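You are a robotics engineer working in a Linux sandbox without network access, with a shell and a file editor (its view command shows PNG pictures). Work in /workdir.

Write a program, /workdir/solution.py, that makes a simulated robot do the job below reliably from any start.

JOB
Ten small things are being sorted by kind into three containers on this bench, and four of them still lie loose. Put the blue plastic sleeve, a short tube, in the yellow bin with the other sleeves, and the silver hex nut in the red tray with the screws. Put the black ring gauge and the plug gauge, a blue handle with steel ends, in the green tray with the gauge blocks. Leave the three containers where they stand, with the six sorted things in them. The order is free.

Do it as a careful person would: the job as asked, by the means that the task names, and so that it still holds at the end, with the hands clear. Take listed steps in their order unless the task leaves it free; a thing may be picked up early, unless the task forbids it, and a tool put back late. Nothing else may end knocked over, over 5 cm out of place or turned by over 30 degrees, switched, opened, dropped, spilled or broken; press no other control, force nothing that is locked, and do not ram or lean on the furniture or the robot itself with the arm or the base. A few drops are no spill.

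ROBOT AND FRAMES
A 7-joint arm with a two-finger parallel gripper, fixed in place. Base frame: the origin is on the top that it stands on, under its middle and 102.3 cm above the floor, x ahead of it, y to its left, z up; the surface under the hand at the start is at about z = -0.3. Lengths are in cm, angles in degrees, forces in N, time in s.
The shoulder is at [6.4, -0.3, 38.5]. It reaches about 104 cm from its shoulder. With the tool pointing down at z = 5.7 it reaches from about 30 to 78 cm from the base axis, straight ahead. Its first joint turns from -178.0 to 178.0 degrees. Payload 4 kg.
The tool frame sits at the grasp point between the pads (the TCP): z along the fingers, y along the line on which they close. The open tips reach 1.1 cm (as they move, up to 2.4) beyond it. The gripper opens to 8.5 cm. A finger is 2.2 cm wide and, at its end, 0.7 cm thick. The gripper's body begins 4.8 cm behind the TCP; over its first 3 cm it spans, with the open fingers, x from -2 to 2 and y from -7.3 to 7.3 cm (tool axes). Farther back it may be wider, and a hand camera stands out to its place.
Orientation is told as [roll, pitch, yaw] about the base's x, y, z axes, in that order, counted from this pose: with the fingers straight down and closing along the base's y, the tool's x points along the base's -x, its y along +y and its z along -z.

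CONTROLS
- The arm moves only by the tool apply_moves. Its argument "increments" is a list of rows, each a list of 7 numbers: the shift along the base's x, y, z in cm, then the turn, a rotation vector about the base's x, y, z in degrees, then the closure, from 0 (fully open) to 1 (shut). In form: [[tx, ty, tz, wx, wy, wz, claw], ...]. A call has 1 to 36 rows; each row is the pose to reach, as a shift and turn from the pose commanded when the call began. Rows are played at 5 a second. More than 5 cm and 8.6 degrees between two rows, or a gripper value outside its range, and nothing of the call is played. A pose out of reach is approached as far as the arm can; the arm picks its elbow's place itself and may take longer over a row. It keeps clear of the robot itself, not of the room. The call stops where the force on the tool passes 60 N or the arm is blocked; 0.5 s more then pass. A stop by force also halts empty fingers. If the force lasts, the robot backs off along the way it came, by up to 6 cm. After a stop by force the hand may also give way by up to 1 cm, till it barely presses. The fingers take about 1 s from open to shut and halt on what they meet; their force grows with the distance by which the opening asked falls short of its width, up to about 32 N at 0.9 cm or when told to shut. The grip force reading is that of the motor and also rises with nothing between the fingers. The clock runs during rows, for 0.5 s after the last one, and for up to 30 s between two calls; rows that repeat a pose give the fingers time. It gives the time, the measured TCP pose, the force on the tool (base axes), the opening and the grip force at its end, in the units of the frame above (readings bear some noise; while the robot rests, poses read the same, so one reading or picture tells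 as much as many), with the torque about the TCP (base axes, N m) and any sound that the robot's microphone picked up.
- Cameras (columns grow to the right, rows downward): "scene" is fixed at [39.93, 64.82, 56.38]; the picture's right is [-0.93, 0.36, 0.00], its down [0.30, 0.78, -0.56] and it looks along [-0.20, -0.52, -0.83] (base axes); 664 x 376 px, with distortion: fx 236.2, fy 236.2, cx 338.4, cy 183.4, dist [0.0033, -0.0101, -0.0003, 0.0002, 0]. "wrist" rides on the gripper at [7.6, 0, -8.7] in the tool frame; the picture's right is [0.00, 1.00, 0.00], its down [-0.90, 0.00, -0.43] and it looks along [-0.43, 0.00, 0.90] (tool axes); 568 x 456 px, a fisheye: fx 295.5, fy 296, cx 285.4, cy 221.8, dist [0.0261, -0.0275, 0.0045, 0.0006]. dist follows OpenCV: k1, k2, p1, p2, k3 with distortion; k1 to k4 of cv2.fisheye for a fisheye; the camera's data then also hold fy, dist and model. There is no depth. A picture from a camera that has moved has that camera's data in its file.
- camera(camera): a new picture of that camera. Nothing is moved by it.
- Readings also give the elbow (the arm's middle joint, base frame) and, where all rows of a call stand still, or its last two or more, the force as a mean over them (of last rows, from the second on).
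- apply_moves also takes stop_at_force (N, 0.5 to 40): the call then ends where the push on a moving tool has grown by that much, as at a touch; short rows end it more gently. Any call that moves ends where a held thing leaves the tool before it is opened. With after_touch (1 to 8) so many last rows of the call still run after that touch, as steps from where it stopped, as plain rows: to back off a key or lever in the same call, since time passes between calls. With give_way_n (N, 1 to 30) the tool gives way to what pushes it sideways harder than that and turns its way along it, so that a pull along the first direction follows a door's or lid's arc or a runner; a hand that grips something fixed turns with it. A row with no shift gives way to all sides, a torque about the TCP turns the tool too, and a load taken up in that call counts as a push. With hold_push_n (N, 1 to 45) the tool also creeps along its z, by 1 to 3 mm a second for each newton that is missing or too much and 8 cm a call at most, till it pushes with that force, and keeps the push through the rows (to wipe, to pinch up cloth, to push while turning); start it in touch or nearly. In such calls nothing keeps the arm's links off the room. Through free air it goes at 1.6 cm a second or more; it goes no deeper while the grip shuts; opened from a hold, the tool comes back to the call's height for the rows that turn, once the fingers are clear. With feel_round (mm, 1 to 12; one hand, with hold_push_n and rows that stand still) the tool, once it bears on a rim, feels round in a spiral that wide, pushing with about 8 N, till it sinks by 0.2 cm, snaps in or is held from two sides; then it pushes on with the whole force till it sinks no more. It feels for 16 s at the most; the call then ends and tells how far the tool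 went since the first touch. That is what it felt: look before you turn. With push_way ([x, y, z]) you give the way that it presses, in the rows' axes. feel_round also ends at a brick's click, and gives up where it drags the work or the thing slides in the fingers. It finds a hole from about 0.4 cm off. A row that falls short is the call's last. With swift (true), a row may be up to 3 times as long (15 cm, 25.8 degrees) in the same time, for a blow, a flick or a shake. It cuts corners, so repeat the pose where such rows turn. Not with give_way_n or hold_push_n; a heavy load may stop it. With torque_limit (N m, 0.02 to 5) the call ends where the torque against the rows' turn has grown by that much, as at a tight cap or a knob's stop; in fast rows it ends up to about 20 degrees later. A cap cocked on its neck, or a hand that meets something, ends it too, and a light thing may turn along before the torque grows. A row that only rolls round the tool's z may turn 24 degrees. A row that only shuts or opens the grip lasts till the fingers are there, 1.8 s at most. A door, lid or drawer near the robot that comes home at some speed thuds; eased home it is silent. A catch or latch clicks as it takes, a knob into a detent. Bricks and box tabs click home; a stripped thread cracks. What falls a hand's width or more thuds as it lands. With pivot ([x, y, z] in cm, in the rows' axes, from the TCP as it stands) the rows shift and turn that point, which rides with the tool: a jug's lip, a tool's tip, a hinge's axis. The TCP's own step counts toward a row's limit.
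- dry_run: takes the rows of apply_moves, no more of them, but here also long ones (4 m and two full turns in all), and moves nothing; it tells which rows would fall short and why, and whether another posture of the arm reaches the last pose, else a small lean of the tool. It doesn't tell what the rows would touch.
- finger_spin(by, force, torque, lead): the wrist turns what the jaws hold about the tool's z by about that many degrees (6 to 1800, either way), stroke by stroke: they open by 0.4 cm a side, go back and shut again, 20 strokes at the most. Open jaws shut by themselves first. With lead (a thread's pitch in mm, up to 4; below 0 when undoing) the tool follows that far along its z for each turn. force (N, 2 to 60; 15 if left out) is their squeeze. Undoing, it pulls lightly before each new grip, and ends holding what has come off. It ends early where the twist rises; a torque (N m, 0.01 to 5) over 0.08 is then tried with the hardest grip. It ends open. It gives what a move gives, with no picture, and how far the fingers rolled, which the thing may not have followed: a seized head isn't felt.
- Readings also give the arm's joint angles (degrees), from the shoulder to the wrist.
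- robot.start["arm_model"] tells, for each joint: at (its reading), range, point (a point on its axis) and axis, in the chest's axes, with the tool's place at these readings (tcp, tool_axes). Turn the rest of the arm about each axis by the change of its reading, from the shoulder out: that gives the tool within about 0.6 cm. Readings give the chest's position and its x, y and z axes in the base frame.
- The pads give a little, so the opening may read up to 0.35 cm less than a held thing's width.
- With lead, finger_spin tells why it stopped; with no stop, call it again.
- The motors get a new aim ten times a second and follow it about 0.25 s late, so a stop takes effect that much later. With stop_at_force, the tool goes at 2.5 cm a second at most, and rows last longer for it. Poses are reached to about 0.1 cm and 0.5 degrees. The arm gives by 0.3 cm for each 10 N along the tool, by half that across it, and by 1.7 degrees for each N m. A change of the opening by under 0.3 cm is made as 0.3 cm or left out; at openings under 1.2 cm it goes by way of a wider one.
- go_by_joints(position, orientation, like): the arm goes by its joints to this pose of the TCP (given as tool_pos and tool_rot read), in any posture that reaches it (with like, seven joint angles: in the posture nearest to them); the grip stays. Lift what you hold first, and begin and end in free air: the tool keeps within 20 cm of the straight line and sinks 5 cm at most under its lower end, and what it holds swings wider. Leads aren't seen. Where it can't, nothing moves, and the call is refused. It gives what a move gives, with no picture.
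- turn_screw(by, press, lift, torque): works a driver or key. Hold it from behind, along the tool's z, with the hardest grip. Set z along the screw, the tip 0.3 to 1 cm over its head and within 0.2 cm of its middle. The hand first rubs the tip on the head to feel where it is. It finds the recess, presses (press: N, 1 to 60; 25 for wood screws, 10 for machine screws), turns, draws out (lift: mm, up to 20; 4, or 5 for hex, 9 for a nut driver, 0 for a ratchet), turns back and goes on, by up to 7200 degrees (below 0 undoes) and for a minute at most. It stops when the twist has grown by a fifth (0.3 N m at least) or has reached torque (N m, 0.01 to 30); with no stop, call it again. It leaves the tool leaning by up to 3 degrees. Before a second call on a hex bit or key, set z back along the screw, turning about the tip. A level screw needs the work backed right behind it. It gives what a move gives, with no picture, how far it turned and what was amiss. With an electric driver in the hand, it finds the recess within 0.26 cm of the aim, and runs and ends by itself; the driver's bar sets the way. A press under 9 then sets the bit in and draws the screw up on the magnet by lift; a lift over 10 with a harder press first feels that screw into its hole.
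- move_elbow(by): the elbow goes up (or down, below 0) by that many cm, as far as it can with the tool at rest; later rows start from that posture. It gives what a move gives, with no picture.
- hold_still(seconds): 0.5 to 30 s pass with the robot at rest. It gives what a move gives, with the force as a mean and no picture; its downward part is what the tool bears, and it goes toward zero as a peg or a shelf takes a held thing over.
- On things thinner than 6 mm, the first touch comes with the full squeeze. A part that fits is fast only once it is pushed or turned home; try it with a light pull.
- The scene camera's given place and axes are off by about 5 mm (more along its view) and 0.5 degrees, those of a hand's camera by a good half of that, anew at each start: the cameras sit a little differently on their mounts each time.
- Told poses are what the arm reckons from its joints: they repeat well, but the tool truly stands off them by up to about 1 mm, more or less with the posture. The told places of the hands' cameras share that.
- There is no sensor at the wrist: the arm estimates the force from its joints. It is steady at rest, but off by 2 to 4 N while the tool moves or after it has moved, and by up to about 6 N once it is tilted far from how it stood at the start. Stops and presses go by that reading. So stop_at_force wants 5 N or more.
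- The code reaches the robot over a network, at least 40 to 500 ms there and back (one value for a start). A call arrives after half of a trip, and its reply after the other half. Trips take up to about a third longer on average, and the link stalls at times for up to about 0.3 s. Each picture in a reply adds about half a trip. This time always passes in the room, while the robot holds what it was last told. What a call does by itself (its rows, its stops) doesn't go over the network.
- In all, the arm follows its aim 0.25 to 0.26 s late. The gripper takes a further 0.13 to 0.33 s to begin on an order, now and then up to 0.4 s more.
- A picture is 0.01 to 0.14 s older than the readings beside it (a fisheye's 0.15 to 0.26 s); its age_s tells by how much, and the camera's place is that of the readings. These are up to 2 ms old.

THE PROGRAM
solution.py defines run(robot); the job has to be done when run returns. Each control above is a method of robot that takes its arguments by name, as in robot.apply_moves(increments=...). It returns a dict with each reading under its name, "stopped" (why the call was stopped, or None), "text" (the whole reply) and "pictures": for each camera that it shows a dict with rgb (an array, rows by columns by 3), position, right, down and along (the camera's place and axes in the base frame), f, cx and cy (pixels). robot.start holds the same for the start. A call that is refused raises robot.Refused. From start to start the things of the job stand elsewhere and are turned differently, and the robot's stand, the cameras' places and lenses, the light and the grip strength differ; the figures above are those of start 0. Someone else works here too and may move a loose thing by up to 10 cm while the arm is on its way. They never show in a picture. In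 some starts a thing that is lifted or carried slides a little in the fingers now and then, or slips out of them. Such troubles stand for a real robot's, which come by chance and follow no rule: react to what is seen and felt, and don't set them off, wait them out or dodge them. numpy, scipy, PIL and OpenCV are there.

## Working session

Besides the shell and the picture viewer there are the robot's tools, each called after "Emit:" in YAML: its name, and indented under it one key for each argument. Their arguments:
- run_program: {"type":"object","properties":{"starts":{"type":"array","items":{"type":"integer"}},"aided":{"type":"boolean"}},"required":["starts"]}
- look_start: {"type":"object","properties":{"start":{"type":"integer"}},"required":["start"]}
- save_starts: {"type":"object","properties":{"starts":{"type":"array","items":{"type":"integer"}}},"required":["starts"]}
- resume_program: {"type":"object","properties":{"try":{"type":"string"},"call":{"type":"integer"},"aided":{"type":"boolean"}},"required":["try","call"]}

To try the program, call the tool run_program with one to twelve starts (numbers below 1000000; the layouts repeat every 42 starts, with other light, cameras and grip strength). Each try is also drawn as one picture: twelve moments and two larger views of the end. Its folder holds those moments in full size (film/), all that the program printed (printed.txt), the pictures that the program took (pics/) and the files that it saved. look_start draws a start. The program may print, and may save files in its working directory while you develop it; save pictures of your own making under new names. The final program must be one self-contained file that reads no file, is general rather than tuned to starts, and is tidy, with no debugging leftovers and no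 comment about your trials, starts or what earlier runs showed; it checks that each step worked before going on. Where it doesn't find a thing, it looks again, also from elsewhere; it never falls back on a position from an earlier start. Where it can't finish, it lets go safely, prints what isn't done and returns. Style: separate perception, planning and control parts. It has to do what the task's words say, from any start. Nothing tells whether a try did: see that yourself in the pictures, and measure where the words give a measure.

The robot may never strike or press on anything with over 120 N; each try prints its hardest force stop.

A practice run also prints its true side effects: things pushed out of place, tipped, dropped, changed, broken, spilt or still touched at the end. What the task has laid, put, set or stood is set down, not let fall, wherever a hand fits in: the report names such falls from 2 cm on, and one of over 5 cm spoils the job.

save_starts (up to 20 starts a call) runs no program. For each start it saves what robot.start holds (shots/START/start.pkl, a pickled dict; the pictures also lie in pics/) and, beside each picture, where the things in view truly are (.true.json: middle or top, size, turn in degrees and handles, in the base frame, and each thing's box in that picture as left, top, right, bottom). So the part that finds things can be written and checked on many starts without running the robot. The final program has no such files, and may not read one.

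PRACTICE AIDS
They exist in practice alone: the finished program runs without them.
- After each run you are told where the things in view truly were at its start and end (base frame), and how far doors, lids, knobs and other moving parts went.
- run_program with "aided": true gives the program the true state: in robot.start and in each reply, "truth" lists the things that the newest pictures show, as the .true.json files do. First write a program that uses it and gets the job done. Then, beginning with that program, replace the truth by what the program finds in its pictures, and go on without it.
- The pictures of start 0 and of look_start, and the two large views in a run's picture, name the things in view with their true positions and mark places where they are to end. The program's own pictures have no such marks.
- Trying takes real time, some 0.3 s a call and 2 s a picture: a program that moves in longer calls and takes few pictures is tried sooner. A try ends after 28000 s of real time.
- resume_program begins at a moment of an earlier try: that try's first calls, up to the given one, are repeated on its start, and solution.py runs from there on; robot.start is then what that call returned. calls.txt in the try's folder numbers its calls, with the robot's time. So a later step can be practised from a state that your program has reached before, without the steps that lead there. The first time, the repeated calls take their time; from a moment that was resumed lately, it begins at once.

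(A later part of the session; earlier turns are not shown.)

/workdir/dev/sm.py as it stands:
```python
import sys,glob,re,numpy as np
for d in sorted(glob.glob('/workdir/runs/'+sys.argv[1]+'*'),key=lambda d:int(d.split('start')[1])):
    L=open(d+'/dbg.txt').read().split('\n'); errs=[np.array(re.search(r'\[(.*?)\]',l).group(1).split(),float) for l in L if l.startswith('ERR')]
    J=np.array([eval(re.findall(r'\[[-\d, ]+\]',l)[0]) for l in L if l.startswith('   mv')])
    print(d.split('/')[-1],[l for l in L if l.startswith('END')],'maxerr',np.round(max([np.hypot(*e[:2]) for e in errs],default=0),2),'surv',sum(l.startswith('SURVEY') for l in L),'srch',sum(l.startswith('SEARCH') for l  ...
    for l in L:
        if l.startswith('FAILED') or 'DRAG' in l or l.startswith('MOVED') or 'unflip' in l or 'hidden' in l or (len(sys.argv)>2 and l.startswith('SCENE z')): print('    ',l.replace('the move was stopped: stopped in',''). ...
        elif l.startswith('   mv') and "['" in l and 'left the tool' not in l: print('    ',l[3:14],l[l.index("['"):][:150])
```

Emit:
run_program:
  starts: [43,54,55,56,57,58,59,60]
  aided: true

```text
start 43: the program ran to its end; ended at 223 s after 103 calls; force stops 0; side effects: none; picture: runs/010_start43/film.png
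truly, at the start (base frame, cm): protective sleeve middle [43.2, -14.1, 1.7], turned -135.0 degrees; yellow parts bin top [27.2, -33.1, -0.5], turned 5.0 degrees; hex nut middle [66.9, -13.5, -0.2], turned -126.0 degrees; reject tray top [30.0, -3.2, -0.4], turned -5.0 degrees; ring gauge middle [9.4, -51.7, 0.1], turned -36.0 degrees; pass tray top [0.0, -23.5, -0.4], turned -5.0 degrees; plug gauge middle [-1.0, -40.2, 0.0], turned 80.0 degrees; spray bottle trigger middle [52.4, -45.6, 21.6], turned to -0.0 degrees (shut 0.0, open 20.0); protective sleeve middle [27.7, -40.1, 2.1], turned -5.0 degrees; parts bin middle [27.2, -33.1, 3.3], turned 5.0 degrees; protective sleeve middle [26.6, -26.1, 2.1], turned -5.0 degrees; spray bottle middle [56.0, -45.9, 12.6], turned -5.0 degrees; cap screw middle [24.5, -7.1, 0.6], turned -5.0 degrees; pass tray middle [0.0, -23.5, 0.3], turned -5.0 degrees
truly, at the end (base frame, cm): protective sleeve middle [27.5, -33.1, 2.1], turned 136.0 degrees; yellow parts bin top [27.2, -33.1, -0.5], turned 5.0 degrees; hex nut middle [33.2, -3.3, 0.3], turned -126.0 degrees; reject tray top [30.0, -3.2, -0.4], turned -5.0 degrees; ring gauge middle [-1.0, -25.5, 0.6], turned -76.0 degrees; pass tray top [0.0, -23.5, -0.4], turned -5.0 degrees; plug gauge middle [4.8, -23.8, 0.5], turned 120.0 degrees; cap screw middle [24.9, 0.8, 1.8], turned -5.0 degrees; cap screw middle [24.5, -7.1, 0.6], turned -5.0 degrees; reject tray middle [30.0, -3.2, 0.3], turned -5.0 degrees; protective sleeve middle [26.6, -26.1, 2.1], turned -5.0 degrees; parts bin middle [27.2, -33.1, 3.3], turned 5.0 degrees
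truly, parts that move: spray bottle trigger turns from 0 (shut) to 20 (open) degrees: -0 at the start, -0 to -0 on the way, -0 at the end
The sleeve: it no longer lies where it was seen.

start 54: the program ran to its end; ended at 251 s after 106 calls; force stops 0; side effects: none; picture: runs/010_start54/film.png
truly, at the start (base frame, cm): protective sleeve middle [55.7, 6.5, 2.5], turned 81.0 degrees; yellow parts bin top [47.8, -11.2, 0.2], turned 49.0 degrees; hex nut middle [62.5, 27.6, 0.6], turned -170.0 degrees; reject tray top [28.8, 12.1, 0.3], turned 39.0 degrees; ring gauge middle [44.2, -28.8, 0.8], turned -116.0 degrees; pass tray top [21.7, -23.5, 0.3], turned 39.0 degrees; plug gauge middle [9.6, -36.4, 0.8], turned 152.0 degrees; spray bottle trigger middle [74.5, -2.2, 22.4], turned to -0.0 degrees (shut 0.0, open 20.0); protective sleeve middle [42.5, -6.6, 2.9], turned 39.0 degrees; parts bin middle [47.8, -11.2, 4.1], turned 49.0 degrees; protective sleeve middle [53.2, -15.7, 2.9], turned 39.0 degrees; spray bottle middle [77.4, 0.1, 13.3], turned 39.0 degrees; cap screw middle [27.7, 5.4, 1.3], turned 39.0 degrees; reject tray middle [28.8, 12.1, 1.0], turned 39.0 degrees
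truly, at the end (base frame, cm): protective sleeve middle [47.7, -10.8, 2.9], turned 74.0 degrees; yellow parts bin top [47.8, -11.2, 0.2], turned 49.0 degrees; hex nut middle [30.2, 12.3, 1.1], turned -149.0 degrees; reject tray top [28.8, 12.1, 0.3], turned 39.0 degrees; ring gauge middle [20.0, -22.5, 1.3], turned -126.0 degrees; pass tray top [21.7, -23.5, 0.3], turned 39.0 degrees; plug gauge middle [26.0, -19.5, 1.3], turned 92.0 degrees; cap screw middle [22.4, 11.3, 2.5], turned 39.0 degrees; cap screw middle [27.7, 5.4, 1.3], turned 39.0 degrees; reject tray middle [28.8, 12.1, 1.0], turned 39.0 degrees; protective sleeve middle [42.5, -6.6, 2.9], turned 39.0 degrees; parts bin middle [47.8, -11.2, 4.1], turned 49.0 degrees
truly, parts that move: spray bottle trigger turns from 0 (shut) to 20 (open) degrees: -0 at the start, -0 to -0 on the way, -0 at the end
The sleeve: it no longer lies where it was seen.

start 55: the program ran to its end; ended at 221 s after 105 calls; force stops 0; side effects: none; picture: runs/010_start55/film.png
truly, at the start (base frame, cm): protective sleeve middle [40.6, -1.0, 2.6], turned -31.0 degrees; yellow parts bin top [50.1, -14.4, 0.4], turned 147.0 degrees; hex nut middle [34.3, -10.8, 0.7], turned -139.0 degrees; reject tray top [29.8, -36.5, 0.5], turned 137.0 degrees; ring gauge middle [72.9, -15.6, 1.0], turned 161.0 degrees; pass tray top [66.0, -38.6, 0.5], turned 137.0 degrees; plug gauge middle [75.8, -29.7, 0.9], turned 138.0 degrees; protective sleeve middle [46.3, -20.3, 3.0], turned 137.0 degrees; parts bin middle [50.1, -14.4, 4.2], turned 147.0 degrees; cap screw middle [36.5, -36.7, 1.4], turned 137.0 degrees; reject tray middle [29.8, -36.5, 1.2], turned 137.0 degrees; protective sleeve middle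 [53.9, -8.5, 3.0], turned 137.0 degrees; cap screw middle [31.4, -42.8, 2.7], turned 137.0 degrees; spray bottle trigger middle [37.5, 10.7, 22.5], turned to -0.0 degrees (shut 0.0, open 20.0); pass tray middle [66.0, -38.6, 1.2], turned 137.0 degrees; spray bottle middle [34.8, 13.2, 13.5], turned 137.0 degrees
truly, at the end (base frame, cm): protective sleeve middle [50.2, -14.4, 3.0], turned -111.0 degrees; yellow parts bin top [50.1, -14.4, 0.4], turned 147.0 degrees; hex nut middle [29.1, -37.2, 1.2], turned -156.0 degrees; reject tray top [29.8, -36.5, 0.5], turned 137.0 degrees; ring gauge middle [65.7, -40.8, 1.5], turned 81.0 degrees; pass tray top [66.0, -38.6, 0.5], turned 137.0 degrees; plug gauge middle [61.9, -35.3, 1.4], turned -173.0 degrees; cap screw middle [31.4, -42.8, 2.7], turned 137.0 degrees; reject tray middle [29.8, -36.5, 1.2], turned 137.0 degrees; cap screw middle [36.5, -36.7, 1.4], turned 137.0 degrees; protective sleeve middle [46.3, -20.3, 3.0], turned 137.0 degrees; parts bin middle [50.1, -14.4, 4.2], turned 147.0 degrees
truly, parts that move: spray bottle trigger turns from 0 (shut) to 20 (open) degrees: -0 at the start, -0 to -0 on the way, -0 at the end
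The hex nut: it no longer lies where it was seen.

start 56: the program ran to its end; ended at 196 s after 107 calls; force stops 0; side effects: none; picture: runs/010_start56/film.png
truly, at the start (base frame, cm): protective sleeve middle [63.5, 36.1, 2.3], turned 14.0 degrees; yellow parts bin top [52.2, 5.3, 0.0], turned 54.0 degrees; hex nut middle [70.1, 16.9, 0.4], turned 22.0 degrees; reject tray top [31.3, 26.7, 0.1], turned 44.0 degrees; ring gauge middle [46.1, -16.7, 0.6], turned -48.0 degrees; pass tray top [27.3, -9.3, 0.1], turned 44.0 degrees; plug gauge middle [19.9, -39.3, 0.6], turned -68.0 degrees; spray bottle trigger middle [78.0, 16.5, 22.1], turned to -0.0 degrees (shut 0.0, open 20.0); parts bin middle [52.2, 5.3, 3.9], turned 54.0 degrees; protective sleeve middle [57.9, 1.2, 2.7], turned 44.0 degrees; protective sleeve middle [46.5, 9.4, 2.7], turned 44.0 degrees; spray bottle middle [80.6, 19.0, 13.1], turned 44.0 degrees; cap screw middle [30.7, 20.1, 1.1], turned 44.0 degrees
truly, at the end (base frame, cm): protective sleeve middle [52.2, 5.4, 2.7], turned -5.0 degrees; yellow parts bin top [52.2, 5.3, 0.0], turned 54.0 degrees; hex nut middle [31.3, 27.1, 0.9], turned -68.0 degrees; reject tray top [31.3, 26.7, 0.1], turned 44.0 degrees; ring gauge middle [28.0, -11.3, 1.1], turned -107.0 degrees; pass tray top [27.3, -9.3, 0.1], turned 44.0 degrees; plug gauge middle [31.3, -5.9, 1.1], turned -8.0 degrees; cap screw middle [24.9, 25.4, 2.3], turned 44.0 degrees; cap screw middle [30.7, 20.1, 1.1], turned 44.0 degrees; reject tray middle [31.3, 26.7, 0.8], turned 44.0 degrees; protective sleeve middle [46.5, 9.4, 2.7], turned 44.0 degrees; parts bin middle [52.2, 5.3, 3.9], turned 54.0 degrees
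truly, parts that move: spray bottle trigger turns from 0 (shut) to 20 (open) degrees: -0 at the start, -0 to -0 on the way, -0 at the end

start 57: the program ran to its end; ended at 216 s after 114 calls; force stops 0; side effects: none; picture: runs/010_start57/film.png
truly, at the start (base frame, cm): protective sleeve middle [27.8, 74.9, 1.7], turned -141.0 degrees; yellow parts bin top [35.1, 41.0, -0.5], turned 97.0 degrees; hex nut middle [16.6, 43.7, -0.2], turned 89.0 degrees; reject tray top [5.1, 42.5, -0.4], turned 87.0 degrees; ring gauge middle [40.9, 16.3, 0.1], turned 109.0 degrees; pass tray top [26.7, 13.4, -0.4], turned 87.0 degrees; plug gauge middle [42.5, 3.4, 0.0], turned 68.0 degrees; parts bin middle [35.1, 41.0, 3.3], turned 97.0 degrees; protective sleeve middle [42.0, 41.9, 2.1], turned 87.0 degrees; protective sleeve middle [28.2, 40.1, 2.1], turned 87.0 degrees; pass tray middle [26.7, 13.4, 0.3], turned 87.0 degrees; gauge block middle [29.3, 5.2, 0.0], turned 87.0 degrees; gauge block middle [23.3, 5.5, 0.0], turned 87.0 degrees; spray bottle trigger middle [46.4, 66.8, 21.6], turned to -0.0 degrees (shut 0.0, open 20.0); cap screw middle [9.3, 37.2, 0.5], turned 87.0 degrees
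truly, at the end (base frame, cm): protective sleeve middle [34.8, 42.0, 2.1], turned -71.0 degrees; yellow parts bin top [35.1, 41.0, -0.5], turned 97.0 degrees; hex nut middle [8.8, 46.3, 0.3], turned -70.0 degrees; reject tray top [5.1, 42.5, -0.4], turned 87.0 degrees; ring gauge middle [28.4, 13.4, 0.6], turned 39.0 degrees; pass tray top [26.7, 13.4, -0.4], turned 87.0 degrees; plug gauge middle [27.2, 19.5, 0.5], turned 29.0 degrees; cap screw middle [9.3, 37.2, 0.5], turned 87.0 degrees; cap screw middle [1.4, 37.2, 1.8], turned 87.0 degrees; reject tray middle [5.1, 42.5, 0.3], turned 87.0 degrees; protective sleeve middle [28.2, 40.1, 2.1], turned 87.0 degrees; parts bin middle [35.1, 41.0, 3.3], turned 97.0 degrees; pass tray middle [26.7, 13.4, 0.3], turned 87.0 degrees
truly, parts that move: spray bottle trigger turns from 0 (shut) to 20 (open) degrees: -0 at the start, -0 to -0 on the way, -0 at the end

start 58: the program ran to its end; ended at 211 s after 99 calls; force stops 0; side effects: none; picture: runs/010_start58/film.png
truly, at the start (base frame, cm): protective sleeve middle [29.5, 17.7, 2.5], turned 36.0 degrees; yellow parts bin top [25.8, 53.1, 0.3], turned -126.0 degrees; hex nut middle [17.4, 21.2, 0.6], turned 147.0 degrees; reject tray top [46.4, 31.4, 0.4], turned -136.0 degrees; ring gauge middle [26.2, 74.2, 0.9], turned 10.0 degrees; pass tray top [50.9, 67.3, 0.4], turned -136.0 degrees; plug gauge middle [42.7, 87.0, 0.8], turned 68.0 degrees; reject tray middle [46.4, 31.4, 1.1], turned -136.0 degrees; cap screw middle [52.8, 32.6, 2.6], turned -136.0 degrees; cap screw middle [47.1, 38.1, 1.4], turned -136.0 degrees; protective sleeve middle [31.4, 49.0, 2.9], turned -136.0 degrees; spray bottle trigger middle [-0.2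, 42.3, 22.4], turned to -0.0 degrees (shut 0.0, open 20.0); parts bin middle [25.8, 53.1, 4.1], turned -126.0 degrees
truly, at the end (base frame, cm): protective sleeve middle [25.9, 53.1, 2.9], turned 66.0 degrees; yellow parts bin top [25.8, 53.1, 0.3], turned -126.0 degrees; hex nut middle [45.1, 30.0, 1.1], turned 167.0 degrees; reject tray top [46.4, 31.4, 0.4], turned -136.0 degrees; ring gauge middle [53.8, 67.4, 1.4], turned -60.0 degrees; pass tray top [50.9, 67.3, 0.4], turned -136.0 degrees; plug gauge middle [47.8, 67.4, 1.3], turned 68.0 degrees; reject tray middle [46.4, 31.4, 1.1], turned -136.0 degrees; cap screw middle [52.8, 32.6, 2.6], turned -136.0 degrees; cap screw middle [47.1, 38.1, 1.4], turned -136.0 degrees; protective sleeve middle [31.4, 49.0, 2.9], turned -136.0 degrees; parts bin middle [25.8, 53.1, 4.1], turned -126.0 degrees
truly, parts that move: spray bottle trigger turns from 0 (shut) to 20 (open) degrees: -0 at the start, -0 to -0 on the way, -0 at the end

start 59: the program ran to its end; ended at 247 s after 115 calls; force stops 0; side effects: none; picture: runs/010_start59/film.png
truly, at the start (base frame, cm): protective sleeve middle [13.9, 23.8, 2.2], turned 169.0 degrees; yellow parts bin top [38.6, 24.6, 0.0], turned -174.0 degrees; hex nut middle [30.0, 8.6, 0.3], turned 155.0 degrees; reject tray top [36.6, -5.4, 0.1], turned 176.0 degrees; ring gauge middle [77.7, 33.8, 0.6], turned 170.0 degrees; pass tray top [66.1, 15.7, 0.1], turned 176.0 degrees; plug gauge middle [65.2, 32.9, 0.5], turned 126.0 degrees; parts bin middle [38.6, 24.6, 3.8], turned -174.0 degrees; protective sleeve middle [37.9, 31.5, 2.6], turned 176.0 degrees; protective sleeve middle [39.4, 17.6, 2.6], turned 176.0 degrees; spray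 bottle trigger middle [13.1, 36.4, 22.1], turned to -0.0 degrees (shut 0.0, open 20.0); pass tray middle [66.1, 15.7, 0.8], turned 176.0 degrees; cap screw middle [41.9, -1.3, 1.1], turned 176.0 degrees; gauge block middle [74.3, 18.1, 0.5], turned 176.0 degrees; gauge block middle [73.8, 12.1, 0.5], turned 176.0 degrees
truly, at the end (base frame, cm): protective sleeve middle [38.7, 24.8, 2.6], turned 89.0 degrees; yellow parts bin top [38.6, 24.6, 0.0], turned -174.0 degrees; hex nut middle [32.5, -6.0, 0.8], turned 94.0 degrees; reject tray top [36.6, -5.4, 0.1], turned 176.0 degrees; ring gauge middle [67.1, 14.0, 1.1], turned 80.0 degrees; pass tray top [66.1, 15.7, 0.1], turned 176.0 degrees; plug gauge middle [60.9, 15.7, 1.0], turned -133.0 degrees; cap screw middle [41.8, -9.2, 2.3], turned 176.0 degrees; cap screw middle [41.9, -1.3, 1.1], turned 176.0 degrees; reject tray middle [36.6, -5.4, 0.8], turned 176.0 degrees; protective sleeve middle [39.4, 17.6, 2.6], turned 176.0 degrees; parts bin middle [38.6, 24.6, 3.8], turned -174.0 degrees
truly, parts that move: spray bottle trigger turns from 0 (shut) to 20 (open) degrees: -0 at the start, -0 to -0 on the way, -0 at the end
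The plug gauge: it no longer lies where it was seen.

start 60: the program ran to its end; ended at 189 s after 97 calls; force stops 0; side effects: none; picture: runs/010_start60/film.png
truly, at the start (base frame, cm): protective sleeve middle [61.2, 18.7, 2.1], turned -73.0 degrees; yellow parts bin top [48.4, -4.8, -0.1], turned 57.0 degrees; hex nut middle [49.8, 29.7, 0.2], turned -148.0 degrees; reject tray top [26.4, 15.6, 0.0], turned 47.0 degrees; ring gauge middle [41.8, -25.8, 0.5], turned -76.0 degrees; pass tray top [24.2, -20.6, 0.0], turned 47.0 degrees; plug gauge middle [24.7, -45.0, 0.4], turned 148.0 degrees; protective sleeve middle [54.2, -8.6, 2.5], turned 47.0 degrees; parts bin middle [48.4, -4.8, 3.7], turned 57.0 degrees; protective sleeve middle [42.5, -1.0, 2.5], turned 47.0 degrees; pass tray middle [24.2, -20.6, 0.7], turned 47.0 degrees
truly, at the end (base frame, cm): protective sleeve middle [48.4, -4.5, 2.5], turned -84.0 degrees; yellow parts bin top [48.4, -4.8, -0.1], turned 57.0 degrees; hex nut middle [27.5, 16.8, 0.7], turned -149.0 degrees; reject tray top [26.4, 15.6, 0.0], turned 47.0 degrees; ring gauge middle [25.3, -22.7, 1.0], turned -86.0 degrees; pass tray top [24.2, -20.6, 0.0], turned 47.0 degrees; plug gauge middle [27.2, -16.9, 0.9], turned 177.0 degrees; cap screw middle [20.1, 13.9, 2.2], turned 47.0 degrees; cap screw middle [26.1, 8.9, 1.0], turned 47.0 degrees; reject tray middle [26.4, 15.6, 0.7], turned 47.0 degrees; protective sleeve middle [42.5, -1.0, 2.5], turned 47.0 degrees; parts bin middle [48.4, -4.8, 3.7], turned 57.0 degrees
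truly, parts that move: spray bottle trigger turns from 0 (shut) to 20 (open) degrees: -0 at the start, -0 to -0 on the way, -0 at the end
```

```bash
cd /workdir/dev; python sm.py 010; ls ../runs/010_start60; cat ../runs/010*/dbg.txt | awk '$1=="box" && $5>0.5 {print $2, $4}' | sort -k2 -n | head -8 | tr '\n' ';'
```

```text
010_start43 ['END t 222.6 cpu 30 pics 24'] maxerr 0.25 surv 5 srch 0 J [36 32 57] elb 1
     FAILED sleeve it no longer lies where it was seen
010_start54 ['END t 249.6 cpu 34 pics 25'] maxerr 0.24 surv 6 srch 0 J [41 31 37] elb 1
     FAILED sleeve it no longer lies where it was seen
     MOVED yellow bin [ 47.1 -10.2  -0.3] [ 47.7 -10.9  -0.3] [0.64 0.56]
010_start55 ['END t 220.6 cpu 30 pics 24'] maxerr 0.14 surv 5 srch 0 J [28 26 57] elb 0
     FAILED hex nut it no longer lies where it was seen
010_start56 ['END t 196.3 cpu 32 pics 24'] maxerr 0.25 surv 7 srch 0 J [30 47 98] elb 2
010_start57 ['END t 216.0 cpu 27 pics 22'] maxerr 0.16 surv 5 srch 0 J [ 34  66 102] elb 5
010_start58 ['END t 210.1 cpu 27 pics 23'] maxerr 0.19 surv 6 srch 0 J [19 23 63] elb 0
010_start59 ['END t 246.9 cpu 33 pics 27'] maxerr 0.26 surv 5 srch 1 J [31 26 82] elb 1
     FAILED plug gauge it no longer lies where it was seen
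010_start60 ['END t 188.9 cpu 29 pics 23'] maxerr 0.32 surv 6 srch 0 J [34 28 36] elb 1
     MOVED red tray [26.4 16.  -0.6] [26.4 15.5 -0.6] [0.52 0.53]
calls.txt
dbg.txt
film
film.png
log.json
pics
printed.txt
solution.py
red 0.24;yellow 0.25;red 0.35;green 0.37;red 0.39;green 0.42;yellow 0.42;green 0.43;
```

Emit:
run_program:
  starts: [61,62,63,64,65,67,68,69,70,71]
  aided: true

```text
start 61: the program did not end by itself; ended at 74 s after 34 calls; force stops 0; side effects: none; picture: runs/011_start61/film.png
truly, at the start (base frame, cm): protective sleeve middle [7.5, 26.9, 2.1], turned 143.0 degrees; yellow parts bin top [24.7, 61.1, -0.1], turned -126.0 degrees; hex nut middle [4.6, 40.2, 0.2], turned -60.0 degrees; reject tray top [45.6, 39.6, 0.0], turned -136.0 degrees; ring gauge middle [33.9, 80.8, 0.5], turned 159.0 degrees; pass tray top [49.7, 75.6, 0.0], turned -136.0 degrees; plug gauge middle [39.2, 90.6, 0.4], turned -51.0 degrees; spray bottle trigger middle [-1.2, 50.0, 22.0], turned to -0.0 degrees (shut 0.0, open 20.0); parts bin middle [24.7, 61.1, 3.7], turned -126.0 degrees; protective sleeve middle [30.4, 57.0, 2.5], turned -136.0 degrees; protective sleeve middle [19.1, 65.3, 2.5], turned -136.0 degrees; spray bottle middle [-3.8, 47.5, 13.0], turned -136.0 degrees; cap screw middle [46.2, 46.3, 0.9], turned -136.0 degrees; reject tray middle [45.6, 39.6, 0.7], turned -136.0 degrees; cap screw middle [52.0, 40.9, 2.2], turned -136.0 degrees
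truly, at the end (base frame, cm): protective sleeve middle [2.6, 22.1, 2.1], turned 145.0 degrees; yellow parts bin top [24.7, 61.1, -0.1], turned -126.0 degrees; hex nut middle [4.6, 40.2, 0.2], turned -60.0 degrees; reject tray top [45.6, 39.6, 0.0], turned -136.0 degrees; ring gauge middle [33.9, 80.8, 0.5], turned 159.0 degrees; pass tray top [49.7, 75.6, 0.0], turned -136.0 degrees; plug gauge middle [39.2, 90.6, 0.4], turned -51.0 degrees; spray bottle middle [-3.8, 47.5, 13.0], turned -136.0 degrees; spray bottle trigger middle [-1.2, 50.0, 22.0], turned to -0.0 degrees (shut 0.0, open 20.0); oil can middle [-26.4, 18.8, 8.8], turned -106.0 degrees; protective sleeve middle [30.4, 57.0, 2.5], turned -136.0 degrees; parts bin middle [24.7, 61.1, 3.7], turned -126.0 degrees; protective sleeve middle [19.1, 65.3, 2.5], turned -136.0 degrees; reject tray middle [45.6, 39.6, 0.7], turned -136.0 degrees; cap screw middle [46.2, 46.3, 0.9], turned -136.0 degrees
truly, parts that move: spray bottle trigger turns from 0 (shut) to 20 (open) degrees: -0 at the start, -0 to -0 on the way, -0 at the end

start 62: the program ran to its end; ended at 258 s after 137 calls; force stops 0; side effects: none; picture: runs/011_start62/film.png
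truly, at the start (base frame, cm): protective sleeve middle [39.5, 32.6, 2.3], turned -77.0 degrees; yellow parts bin top [57.3, 15.4, 0.0], turned -168.0 degrees; hex nut middle [17.2, 8.3, 0.4], turned -13.0 degrees; reject tray top [58.6, -14.6, 0.1], turned -178.0 degrees; ring gauge middle [95.0, 38.3, 0.6], turned -164.0 degrees; pass tray top [85.6, 9.6, 0.1], turned -178.0 degrees; plug gauge middle [87.6, 37.3, 0.6], turned -99.0 degrees; cap screw middle [64.3, -17.8, 2.3], turned -178.0 degrees; reject tray middle [58.6, -14.6, 0.8], turned -178.0 degrees
truly, at the end (base frame, cm): protective sleeve middle [57.6, 15.4, 2.7], turned -57.0 degrees; yellow parts bin top [57.3, 15.4, 0.0], turned -168.0 degrees; hex nut middle [56.8, -13.6, 0.9], turned -29.0 degrees; reject tray top [58.6, -14.6, 0.1], turned -178.0 degrees; ring gauge middle [80.8, 12.2, 1.1], turned -98.0 degrees; pass tray top [85.6, 9.6, 0.1], turned -178.0 degrees; plug gauge middle [82.5, 6.4, 1.1], turned -165.0 degrees; reject tray middle [58.6, -14.6, 0.8], turned -178.0 degrees; cap screw middle [64.3, -17.8, 2.3], turned -178.0 degrees; cap screw middle [63.5, -9.9, 1.1], turned -178.0 degrees; protective sleeve middle [58.9, 8.6, 2.7], turned -178.0 degrees; parts bin middle [57.3, 15.4, 3.9], turned -168.0 degrees; spray bottle trigger middle [30.7, 24.3, 22.2], turned to -0.0 degrees (shut 0.0, open 20.0)
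truly, parts that move: spray bottle trigger turns from 0 (shut) to 20 (open) degrees: -0 at the start, -0 to -0 on the way, -0 at the end
The ring gauge: it didn't come up with the hand.
The ring gauge: the move was stopped: stopped in row 6: the held thing left the tool; the commanded pose is now the measured one.
The ring gauge: it didn't come up with the hand.

start 63: the program ran to its end; ended at 319 s after 151 calls; force stops 0; side effects: none; picture: runs/011_start63/film.png
truly, at the start (base frame, cm): protective sleeve middle [31.1, -0.1, 2.3], turned -106.0 degrees; yellow parts bin top [49.6, -18.6, 0.1], turned 138.0 degrees; hex nut middle [23.9, -18.1, 0.4], turned -98.0 degrees; reject tray top [26.1, -37.3, 0.2], turned 128.0 degrees; ring gauge middle [76.9, -31.3, 0.7], turned 28.0 degrees; pass tray top [61.5, -44.9, 0.2], turned 128.0 degrees; plug gauge middle [85.4, -52.6, 0.6], turned -98.0 degrees; protective sleeve middle [45.0, -23.9, 2.7], turned 128.0 degrees; parts bin middle [49.6, -18.6, 3.9], turned 138.0 degrees; cap screw middle [32.7, -38.5, 1.2], turned 128.0 degrees; protective sleeve middle [54.2, -13.4, 2.7], turned 128.0 degrees; cap screw middle [26.8, -43.8, 2.4], turned 128.0 degrees; reject tray middle [26.1, -37.3, 0.9], turned 128.0 degrees; spray bottle trigger middle [41.1, 8.2, 22.2], turned to -0.0 degrees (shut 0.0, open 20.0); pass tray middle [61.5, -44.9, 0.9], turned 128.0 degrees
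truly, at the end (base frame, cm): protective sleeve middle [48.9, -18.2, 2.7], turned 174.0 degrees; yellow parts bin top [49.6, -18.6, 0.1], turned 138.0 degrees; hex nut middle [23.0, -37.3, 0.9], turned -46.0 degrees; reject tray top [26.1, -37.3, 0.2], turned 128.0 degrees; ring gauge middle [60.7, -47.2, 1.2], turned -54.0 degrees; pass tray top [61.5, -44.9, 0.2], turned 128.0 degrees; plug gauge middle [58.6, -41.3, 1.1], turned 2.0 degrees; reject tray middle [26.1, -37.3, 0.9], turned 128.0 degrees; cap screw middle [26.8, -43.8, 2.4], turned 128.0 degrees; cap screw middle [32.7, -38.5, 1.2], turned 128.0 degrees; protective sleeve middle [45.0, -23.9, 2.7], turned 128.0 degrees; parts bin middle [49.6, -18.6, 3.9], turned 138.0 degrees
truly, parts that move: spray bottle trigger turns from 0 (shut) to 20 (open) degrees: -0 at the start, -0 to -0 on the way, -0 at the end
The hex nut: the move was stopped: stopped in row 5: the held thing left the tool; the commanded pose is now the measured one.
The hex nut: the move was stopped: stopped in row 6: the held thing left the tool; the commanded pose is now the measured one.
The hex nut: it didn't come up with the hand.
The plug gauge: the move was stopped: stopped in row 6: the held thing left the tool; the commanded pose is now the measured one.

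start 64: the program ran to its end; ended at 227 s after 102 calls; force stops 0; side effects: none; picture: runs/011_start64/film.png
truly, at the start (base frame, cm): protective sleeve middle [19.4, -25.7, 2.6], turned 68.0 degrees; yellow parts bin top [56.2, -23.9, 0.4], turned 149.0 degrees; hex nut middle [12.7, -23.7, 0.7], turned -76.0 degrees; reject tray top [36.4, -46.3, 0.5], turned 139.0 degrees; ring gauge middle [76.5, -23.2, 1.0], turned 65.0 degrees; pass tray top [72.6, -47.6, 0.5], turned 139.0 degrees; plug gauge middle [85.2, -30.7, 0.9], turned -114.0 degrees; spray bottle trigger middle [43.1, 1.1, 22.5], turned to -0.0 degrees (shut 0.0, open 20.0); protective sleeve middle [52.6, -29.8, 3.0], turned 139.0 degrees; parts bin middle [56.2, -23.9, 4.2], turned 149.0 degrees; protective sleeve middle [59.9, -17.9, 3.0], turned 139.0 degrees; spray bottle middle [40.3, 3.5, 13.5], turned 139.0 degrees; cap screw middle [43.1, -46.4, 1.4], turned 139.0 degrees; reject tray middle [36.4, -46.3, 1.2], turned 139.0 degrees; cap screw middle [38.2, -52.6, 2.7], turned 139.0 degrees
truly, at the end (base frame, cm): protective sleeve middle [56.4, -24.0, 3.0], turned 98.0 degrees; yellow parts bin top [56.2, -23.9, 0.4], turned 149.0 degrees; hex nut middle [35.1, -45.0, 1.2], turned -37.0 degrees; reject tray top [36.4, -46.3, 0.5], turned 139.0 degrees; ring gauge middle [71.1, -42.2, 1.5], turned 115.0 degrees; pass tray top [72.6, -47.6, 0.5], turned 139.0 degrees; plug gauge middle [68.3, -47.6, 1.4], turned 151.0 degrees; reject tray middle [36.4, -46.3, 1.2], turned 139.0 degrees; cap screw middle [38.2, -52.6, 2.7], turned 139.0 degrees; cap screw middle [43.1, -46.4, 1.4], turned 139.0 degrees; protective sleeve middle [52.6, -29.8, 3.0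], turned 139.0 degrees; parts bin middle [56.2, -23.9, 4.2], turned 149.0 degrees
truly, parts that move: spray bottle trigger turns from 0 (shut) to 20 (open) degrees: -0 at the start, -0 to -0 on the way, -0 at the end

start 65: the program ran to its end; ended at 195 s after 99 calls; force stops 0; side effects: none; picture: runs/011_start65/film.png
truly, at the start (base frame, cm): protective sleeve middle [58.4, 35.7, 2.5], turned -150.0 degrees; yellow parts bin top [51.6, 3.2, 0.3], turned 54.0 degrees; hex nut middle [59.0, 47.7, 0.6], turned -28.0 degrees; reject tray top [30.8, 24.7, 0.4], turned 44.0 degrees; ring gauge middle [41.7, -14.9, 0.9], turned 118.0 degrees; pass tray top [26.7, -11.3, 0.4], turned 44.0 degrees; plug gauge middle [30.2, -33.9, 0.8], turned -97.0 degrees; protective sleeve middle [46.0, 7.3, 2.9], turned 44.0 degrees; parts bin middle [51.6, 3.2, 4.1], turned 54.0 degrees; protective sleeve middle [57.3, -0.9, 2.9], turned 44.0 degrees; spray bottle trigger middle [77.5, 14.4, 22.4], turned to -0.0 degrees (shut 0.0, open 20.0); cap screw middle [30.2, 18.0, 1.4], turned 44.0 degrees; reject tray middle [30.8, 24.7, 1.1], turned 44.0 degrees; cap screw middle [24.4, 23.4, 2.6], turned 44.0 degrees; spray bottle middle [80.2, 16.9, 13.4], turned 44.0 degrees; pass tray middle [26.7, -11.3, 1.1], turned 44.0 degrees
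truly, at the end (base frame, cm): protective sleeve middle [51.5, 3.5, 2.9], turned -170.0 degrees; yellow parts bin top [51.6, 3.2, 0.3], turned 54.0 degrees; hex nut middle [32.2, 29.3, 1.1], turned -78.0 degrees; reject tray top [30.8, 24.7, 0.4], turned 44.0 degrees; ring gauge middle [27.5, -13.1, 1.4], turned 58.0 degrees; pass tray top [26.7, -11.3, 0.4], turned 44.0 degrees; plug gauge middle [30.9, -7.7, 1.3], turned -6.0 degrees; cap screw middle [24.4, 23.4, 2.6], turned 44.0 degrees; cap screw middle [30.2, 18.0, 1.4], turned 44.0 degrees; reject tray middle [30.8, 24.7, 1.1], turned 44.0 degrees; protective sleeve middle [46.0, 7.3, 2.9], turned 44.0 degrees; parts bin middle [51.6, 3.2, 4.1], turned 54.0 degrees
truly, parts that move: spray bottle trigger turns from 0 (shut) to 20 (open) degrees: -0 at the start, -0 to -0 on the way, -0 at the end

start 67: the program ran to its end; ended at 222 s after 114 calls; force stops 0; side effects: none; picture: runs/011_start67/film.png
truly, at the start (base frame, cm): protective sleeve middle [32.1, 5.3, 2.6], turned -30.0 degrees; yellow parts bin top [52.5, 14.2, 0.3], turned -175.0 degrees; hex nut middle [38.4, 3.8, 0.7], turned 122.0 degrees; reject tray top [49.9, -15.7, 0.4], turned 175.0 degrees; ring gauge middle [70.4, 28.6, 0.9], turned -58.0 degrees; pass tray top [79.8, 4.8, 0.4], turned 175.0 degrees; plug gauge middle [82.6, 24.8, 0.9], turned -174.0 degrees; cap screw middle [55.1, -19.7, 2.6], turned 175.0 degrees; reject tray middle [49.9, -15.7, 1.1], turned 175.0 degrees; cap screw middle [55.4, -11.8, 1.4], turned 175.0 degrees
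truly, at the end (base frame, cm): protective sleeve middle [52.9, 14.2, 3.0], turned -18.0 degrees; yellow parts bin top [52.5, 14.2, 0.3], turned -175.0 degrees; hex nut middle [49.0, -15.6, 1.2], turned 102.0 degrees; reject tray top [49.9, -15.7, 0.4], turned 175.0 degrees; ring gauge middle [80.9, 2.8, 1.4], turned -130.0 degrees; pass tray top [79.8, 4.8, 0.4], turned 175.0 degrees; plug gauge middle [74.7, 4.6, 1.4], turned -134.0 degrees; reject tray middle [49.9, -15.7, 1.1], turned 175.0 degrees; cap screw middle [55.1, -19.7, 2.6], turned 175.0 degrees; cap screw middle [55.4, -11.8, 1.4], turned 175.0 degrees; protective sleeve middle [53.1, 7.2, 3.0], turned 175.0 degrees; parts bin middle [52.5, 14.2, 4.2], turned -175.0 degrees; spray bottle trigger middle [27.0, 26.4, 22.4], turned to -0.0 degrees (shut 0.0, open 20.0)
truly, parts that move: spray bottle trigger turns from 0 (shut) to 20 (open) degrees: -0 at the start, -0 to -0 on the way, -0 at the end
The sleeve: the move was stopped: stopped in row 1: the held thing left the tool; the commanded pose is now the measured one.

start 68: the program ran to its end; ended at 252 s after 122 calls; force stops 0; side effects: none; picture: runs/011_start68/film.png
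truly, at the start (base frame, cm): protective sleeve middle [27.4, 22.9, 2.7], turned 101.0 degrees; yellow parts bin top [55.0, 29.0, 0.4], turned -166.0 degrees; hex nut middle [28.3, -7.2, 0.8], turned 142.0 degrees; reject tray top [57.1, -0.9, 0.5], turned -176.0 degrees; ring gauge middle [73.8, 37.3, 1.0], turned 87.0 degrees; pass tray top [83.4, 24.0, 0.5], turned -176.0 degrees; plug gauge middle [94.3, 44.4, 1.0], turned 66.0 degrees; reject tray middle [57.1, -0.9, 1.2], turned -176.0 degrees; cap screw middle [61.9, 3.8, 1.5], turned -176.0 degrees; cap screw middle [62.9, -4.0, 2.7], turned -176.0 degrees; protective sleeve middle [56.7, 22.2, 3.1], turned -176.0 degrees; parts bin middle [55.0, 29.0, 4.3], turned -166.0 degrees; spray bottle trigger middle [28.1, 37.1, 22.5], turned to -0.0 degrees (shut 0.0, open 20.0)
truly, at the end (base frame, cm): protective sleeve middle [55.2, 28.9, 3.1], turned 41.0 degrees; yellow parts bin top [55.0, 29.0, 0.4], turned -166.0 degrees; hex nut middle [55.3, -1.2, 1.3], turned -168.0 degrees; reject tray top [57.1, -0.9, 0.5], turned -176.0 degrees; ring gauge middle [85.8, 24.1, 1.5], turned -3.0 degrees; pass tray top [83.4, 24.0, 0.5], turned -176.0 degrees; plug gauge middle [79.0, 23.9, 1.5], turned 58.0 degrees; reject tray middle [57.1, -0.9, 1.2], turned -176.0 degrees; cap screw middle [62.9, -4.0, 2.7], turned -176.0 degrees; cap screw middle [61.9, 3.8, 1.5], turned -176.0 degrees; protective sleeve middle [56.7, 22.2, 3.1], turned -176.0 degrees; parts bin middle [55.0, 29.0, 4.3], turned -166.0 degrees
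truly, parts that move: spray bottle trigger turns from 0 (shut) to 20 (open) degrees: -0 at the start, -0 to -0 on the way, -0 at the end

start 69: the program ran to its end; ended at 297 s after 139 calls; force stops 0; side effects: none; picture: runs/011_start69/film.png
truly, at the start (base frame, cm): protective sleeve middle [21.6, 20.5, 1.7], turned -20.0 degrees; yellow parts bin top [58.2, 32.8, -0.5], turned -171.0 degrees; hex nut middle [40.0, 6.6, -0.2], turned 33.0 degrees; reject tray top [57.6, 2.8, -0.4], turned 179.0 degrees; ring gauge middle [76.8, 47.8, 0.1], turned -97.0 degrees; pass tray top [86.0, 25.3, -0.4], turned 179.0 degrees; plug gauge middle [94.7, 38.4, 0.0], turned -22.0 degrees; reject tray middle [57.6, 2.8, 0.3], turned 179.0 degrees; cap screw middle [62.8, 7.1, 0.5], turned 179.0 degrees; cap screw middle [63.1, -0.8, 1.8], turned 179.0 degrees; protective sleeve middle [59.3, 25.9, 2.1], turned 179.0 degrees; parts bin middle [58.2, 32.8, 3.3], turned -171.0 degrees; protective sleeve middle [57.1, 39.7, 2.1], turned 179.0 degrees
truly, at the end (base frame, cm): protective sleeve middle [58.4, 32.7, 2.1], turned -35.0 degrees; yellow parts bin top [58.2, 32.8, -0.5], turned -171.0 degrees; hex nut middle [56.8, 2.8, 0.3], turned 13.0 degrees; reject tray top [57.6, 2.8, -0.4], turned 179.0 degrees; ring gauge middle [88.2, 25.3, 0.6], turned -137.0 degrees; pass tray top [86.0, 25.3, -0.4], turned 179.0 degrees; plug gauge middle [81.6, 25.7, 0.5], turned 51.0 degrees; cap screw middle [63.1, -0.8, 1.8], turned 179.0 degrees; cap screw middle [62.8, 7.1, 0.5], turned 179.0 degrees; reject tray middle [57.6, 2.8, 0.3], turned 179.0 degrees; protective sleeve middle [59.3, 25.9, 2.1], turned 179.0 degrees; parts bin middle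 [58.2, 32.8, 3.3], turned -171.0 degrees
truly, parts that move: spray bottle trigger turns from 0 (shut) to 20 (open) degrees: -0 at the start, -0 to -0 on the way, -0 at the end
The sleeve: it no longer lies where it was seen.
The sleeve: the move was stopped: stopped in row 5: the held thing left the tool; the commanded pose is now the measured one.

start 70: the program ran to its end; ended at 220 s after 105 calls; force stops 0; side effects: none; picture: runs/011_start70/film.png
truly, at the start (base frame, cm): protective sleeve middle [34.6, 38.4, 2.0], turned -25.0 degrees; yellow parts bin top [53.3, 32.8, -0.3], turned -164.0 degrees; hex nut middle [15.8, -0.1, 0.1], turned -40.0 degrees; reject tray top [56.6, 2.9, -0.2], turned -174.0 degrees; ring gauge middle [73.0, 42.1, 0.3], turned -112.0 degrees; pass tray top [81.9, 28.8, -0.2], turned -174.0 degrees; plug gauge middle [103.1, 31.3, 0.3], turned 130.0 degrees; spray bottle middle [22.4, 39.4, 12.8], turned -174.0 degrees; protective sleeve middle [51.4, 39.5, 2.4], turned -174.0 degrees; parts bin middle [53.3, 32.8, 3.6], turned -164.0 degrees
truly, at the end (base frame, cm): protective sleeve middle [53.3, 32.8, 2.4], turned -85.0 degrees; yellow parts bin top [53.3, 32.8, -0.3], turned -164.0 degrees; hex nut middle [53.4, 3.7, 0.6], turned -40.0 degrees; reject tray top [56.6, 2.9, -0.2], turned -174.0 degrees; ring gauge middle [75.9, 29.3, 0.8], turned -152.0 degrees; pass tray top [81.9, 28.8, -0.2], turned -174.0 degrees; plug gauge middle [103.1, 31.3, 0.3], turned 130.0 degrees; reject tray middle [56.6, 2.9, 0.5], turned -174.0 degrees; cap screw middle [62.4, 0.1, 2.0], turned -174.0 degrees; cap screw middle [61.2, 7.9, 0.8], turned -174.0 degrees; protective sleeve middle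 [55.3, 26.0, 2.4], turned -174.0 degrees; parts bin middle [53.3, 32.8, 3.6], turned -164.0 degrees
truly, parts that move: spray bottle trigger turns from 0 (shut) to 20 (open) degrees: -0 at the start, -0 to -0 on the way, -0 at the end
The plug gauge: the hand can't get at it.
The plug gauge: the hand can't get at it.
The plug gauge: the hand can't get at it.
Not done: the plug gauge isn't in the green tray.

start 71: the program ran to its end; ended at 257 s after 125 calls; force stops 0; side effects: none; picture: runs/011_start71/film.png
truly, at the start (base frame, cm): protective sleeve middle [31.7, 27.9, 1.7], turned 0.0 degrees; yellow parts bin top [62.2, 25.8, -0.5], turned -171.0 degrees; hex nut middle [23.5, 16.0, -0.2], turned -115.0 degrees; reject tray top [61.9, -4.2, -0.4], turned 179.0 degrees; ring gauge middle [85.8, 38.7, 0.1], turned 38.0 degrees; pass tray top [90.1, 18.5, -0.4], turned 179.0 degrees; plug gauge middle [93.2, 37.3, 0.0], turned -85.0 degrees; reject tray middle [61.9, -4.2, 0.3], turned 179.0 degrees; cap screw middle [67.3, -7.8, 1.8], turned 179.0 degrees; cap screw middle [67.0, 0.1, 0.6], turned 179.0 degrees; protective sleeve middle [63.3, 18.8, 2.1], turned 179.0 degrees; parts bin middle [62.2, 25.8, 3.3], turned -171.0 degrees; spray bottle trigger middle [36.0, 36.0, 21.6], turned to -0.0 degrees (shut 0.0, open 20.0)
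truly, at the end (base frame, cm): protective sleeve middle [61.4, 25.5, 2.1], turned 29.0 degrees; yellow parts bin top [62.2, 25.8, -0.5], turned -171.0 degrees; hex nut middle [60.0, -4.1, 0.3], turned -175.0 degrees; reject tray top [61.9, -4.2, -0.4], turned 179.0 degrees; ring gauge middle [84.2, 18.6, 0.6], turned 22.0 degrees; pass tray top [90.1, 18.5, -0.4], turned 179.0 degrees; plug gauge middle [92.7, 17.3, 0.5], turned -159.0 degrees; reject tray middle [61.9, -4.2, 0.3], turned 179.0 degrees; cap screw middle [67.3, -7.8, 1.8], turned 179.0 degrees; cap screw middle [67.0, 0.1, 0.6], turned 179.0 degrees; protective sleeve middle [63.3, 18.9, 2.1], turned 179.0 degrees; parts bin middle [62.2, 25.8, 3.3], turned -171.0 degrees
truly, parts that move: spray bottle trigger turns from 0 (shut) to 20 (open) degrees: -0 at the start, -0 to -0 on the way, -0 at the end
The ring gauge: it no longer lies where it was seen.
The plug gauge: the fingers shut to 1.1 cm, not to its width.
```

```bash
cd /workdir/dev; python sm.py 011 | cut -c1-170; cat ../runs/011_start61/printed.txt; tail -3 ../runs/011_start61/calls.txt | cut -c1-200; grep -v -E "match|box" ../runs/011_start61/dbg.txt | sed -n '/^SCENE z/,$p' | grep -v "saw [hrp]" | cut -c1-200
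```

```text
011_start61 [] maxerr 0.24 surv 7 srch 0 J [37 38 53] elb 1
011_start62 ['END t 258.2 cpu 42 pics 29'] maxerr 0.22 surv 6 srch 0 J [37 49 97] elb 4
     FAILED ring gauge it didn't come up with the hand
     FAILED ring gauge  row 6: the held thing left the tool
     FAILED ring gauge it didn't come up with the hand
011_start63 ['END t 318.3 cpu 51 pics 33'] maxerr 0.26 surv 7 srch 0 J [45 58 91] elb 5
     FAILED hex nut  row 5: the held thing left the tool
     FAILED hex nut  row 6: the held thing left the tool
     FAILED hex nut it didn't come up with the hand
     PLAN plug gauge [180.0, -40.0, 30.0, 14.0, 1.0, 4.5, 4.4] DRAG place 4.33 [ 79.5 -41.8  -0.4]
     FAILED plug gauge  row 6: the held thing left the tool
011_start64 ['END t 225.9 cpu 40 pics 23'] maxerr 0.35 surv 6 srch 0 J [28 22 80] elb 0
011_start65 ['END t 194.5 cpu 35 pics 22'] maxerr 0.25 surv 5 srch 0 J [47 25 73] elb 1
011_start67 ['END t 222.1 cpu 42 pics 25'] maxerr 0.37 surv 6 srch 0 J [44 25 64] elb 2
     FAILED sleeve  row 1: the held thing left the tool
011_start68 ['END t 251.5 cpu 46 pics 27'] maxerr 0.36 surv 8 srch 0 J [41 56 84] elb 6
     PLAN plug gauge [0.0, -50.0, -30.0, -14.0, -1.0, 4.6, 4.6] DRAG place 3.28 [82.4 43.9 -0.1]
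011_start69 ['END t 296.9 cpu 47 pics 31'] maxerr 0.38 surv 7 srch 0 J [ 45 137 161] elb 4
     FAILED sleeve it no longer lies where it was seen
     FAILED sleeve  row 5: the held thing left the tool
     PLAN plug gauge [180.0, -55.0, -10.0, 35.0, 2.4, 6.7, 8.4] DRAG place 3.52 [83.3 42.6 -1. ]
        unflip [27.4, 29.8, 8.2, 80.2, -15.5, 15.6, 13.2]
011_start70 ['END t 219.8 cpu 48 pics 30'] maxerr 0.24 surv 7 srch 0 J [47 34 53] elb 2
     FAILED plug gauge the hand can't get at it
     FAILED plug gauge the hand can't get at it
     FAILED plug gauge the hand can't get at it
011_start71 ['END t 256.4 cpu 43 pics 28'] maxerr 0.33 surv 7 srch 0 J [ 45 137 157] elb 3
     MOVED yellow bin [62.6 24.7 -0.9] [62.3 25.6 -0.9] [0.75 0.98]
     FAILED ring gauge it no longer lies where it was seen
     PLAN plug gauge [0.0, -40.0, -30.0, -28.0, 0.0, 5.9, 5.4] DRAG place 1.84 [82.1 33.8 -0.9]
     FAILED plug gauge the fingers shut to 1.1 cm, not to its width
        unflip [9.4, 30.3, -5.8, 79.8, 10.1, 15.1, -8.1]
32 70.3 s apply_moves
33 73.8 s apply_moves
34 74.0 s camera
SCENE z -0.55 bottles (-4.0 47.4 y47 12.2x6.4) tall (-27.5 15.3 y40 14.7x9.5) true [([-3.8, 47.5, 13.0], -136.0, -0.5)]
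SCENE yellow bin [24.4 61.3 -0.6] 144 (7.3 -0.3 y-90 5.0x4.8) (-7.3 -0.3 y-90 4.6x4.8)
SCENE red tray [45.3 39.8 -0.6] 44 (5.7 -3.6 y-90 2.8x3.0) (4.9 3.9 y85 5.0x2.9)
SCENE green tray [49.5 75.9 -0.6] 44 (8.0 -3.0 y-90 3.2x4.4) (8.0 3.0 y0 4.4x1.6)
LOOK sleeve [ 7.2 26.8 -0.6] True 0.76
   mv t=64.8 n=11 [10.65, 24.8, 16.33] err [ 0.02  0.03 -0.05] F [-0.6, 0.6, -0.1] w 0.00/0.00 ff 22 [55, 26, -10, 138, -22, 23, 41]  
   mv t=67.3 n=2 [10.66, 24.8, 16.31] err [ 0.01  0.   -0.02] F [-0.6, 0.8, -0.1] w 8.47/8.50 ff 0 [55, 26, -10, 138, -22, 23, 41]  
   PIC 9 wrist
   saw sleeve [ 7.27 26.96 -0.55] 0  0.95 px 0.09
ERR sleeve [-0.23  0.06 -0.  ] 0 False 0
PLAN sleeve [60.0, 15.0, 0.0, 0.0, 0.0, 6.2, 0.3]  place 1.08 [23.9 60.5 -0.2]
   mv t=70.3 n=2 [10.66, 24.8, 16.31] err [0. 0. 0.] F [-0.6, 0.8, -0.2] w 6.20/6.20 ff 0 [55, 26, -10, 138, -22, 23, 41]  
   mv t=73.8 n=7 [7.5, 27.24, 9.24] err [ 0.03 -0.07 -0.  ] F [-0.2, 0.5, -0.1] w 6.20/6.20 ff 0 [87, 42, 9, 127, -23, 28, 2]  
   PIC 10 wrist
   again [1.] 0.13 [-1.37 -1.29  0.  ] 0
   saw sleeve [ 3.9  23.43 -0.55] 0  0.83 px 0.07
```

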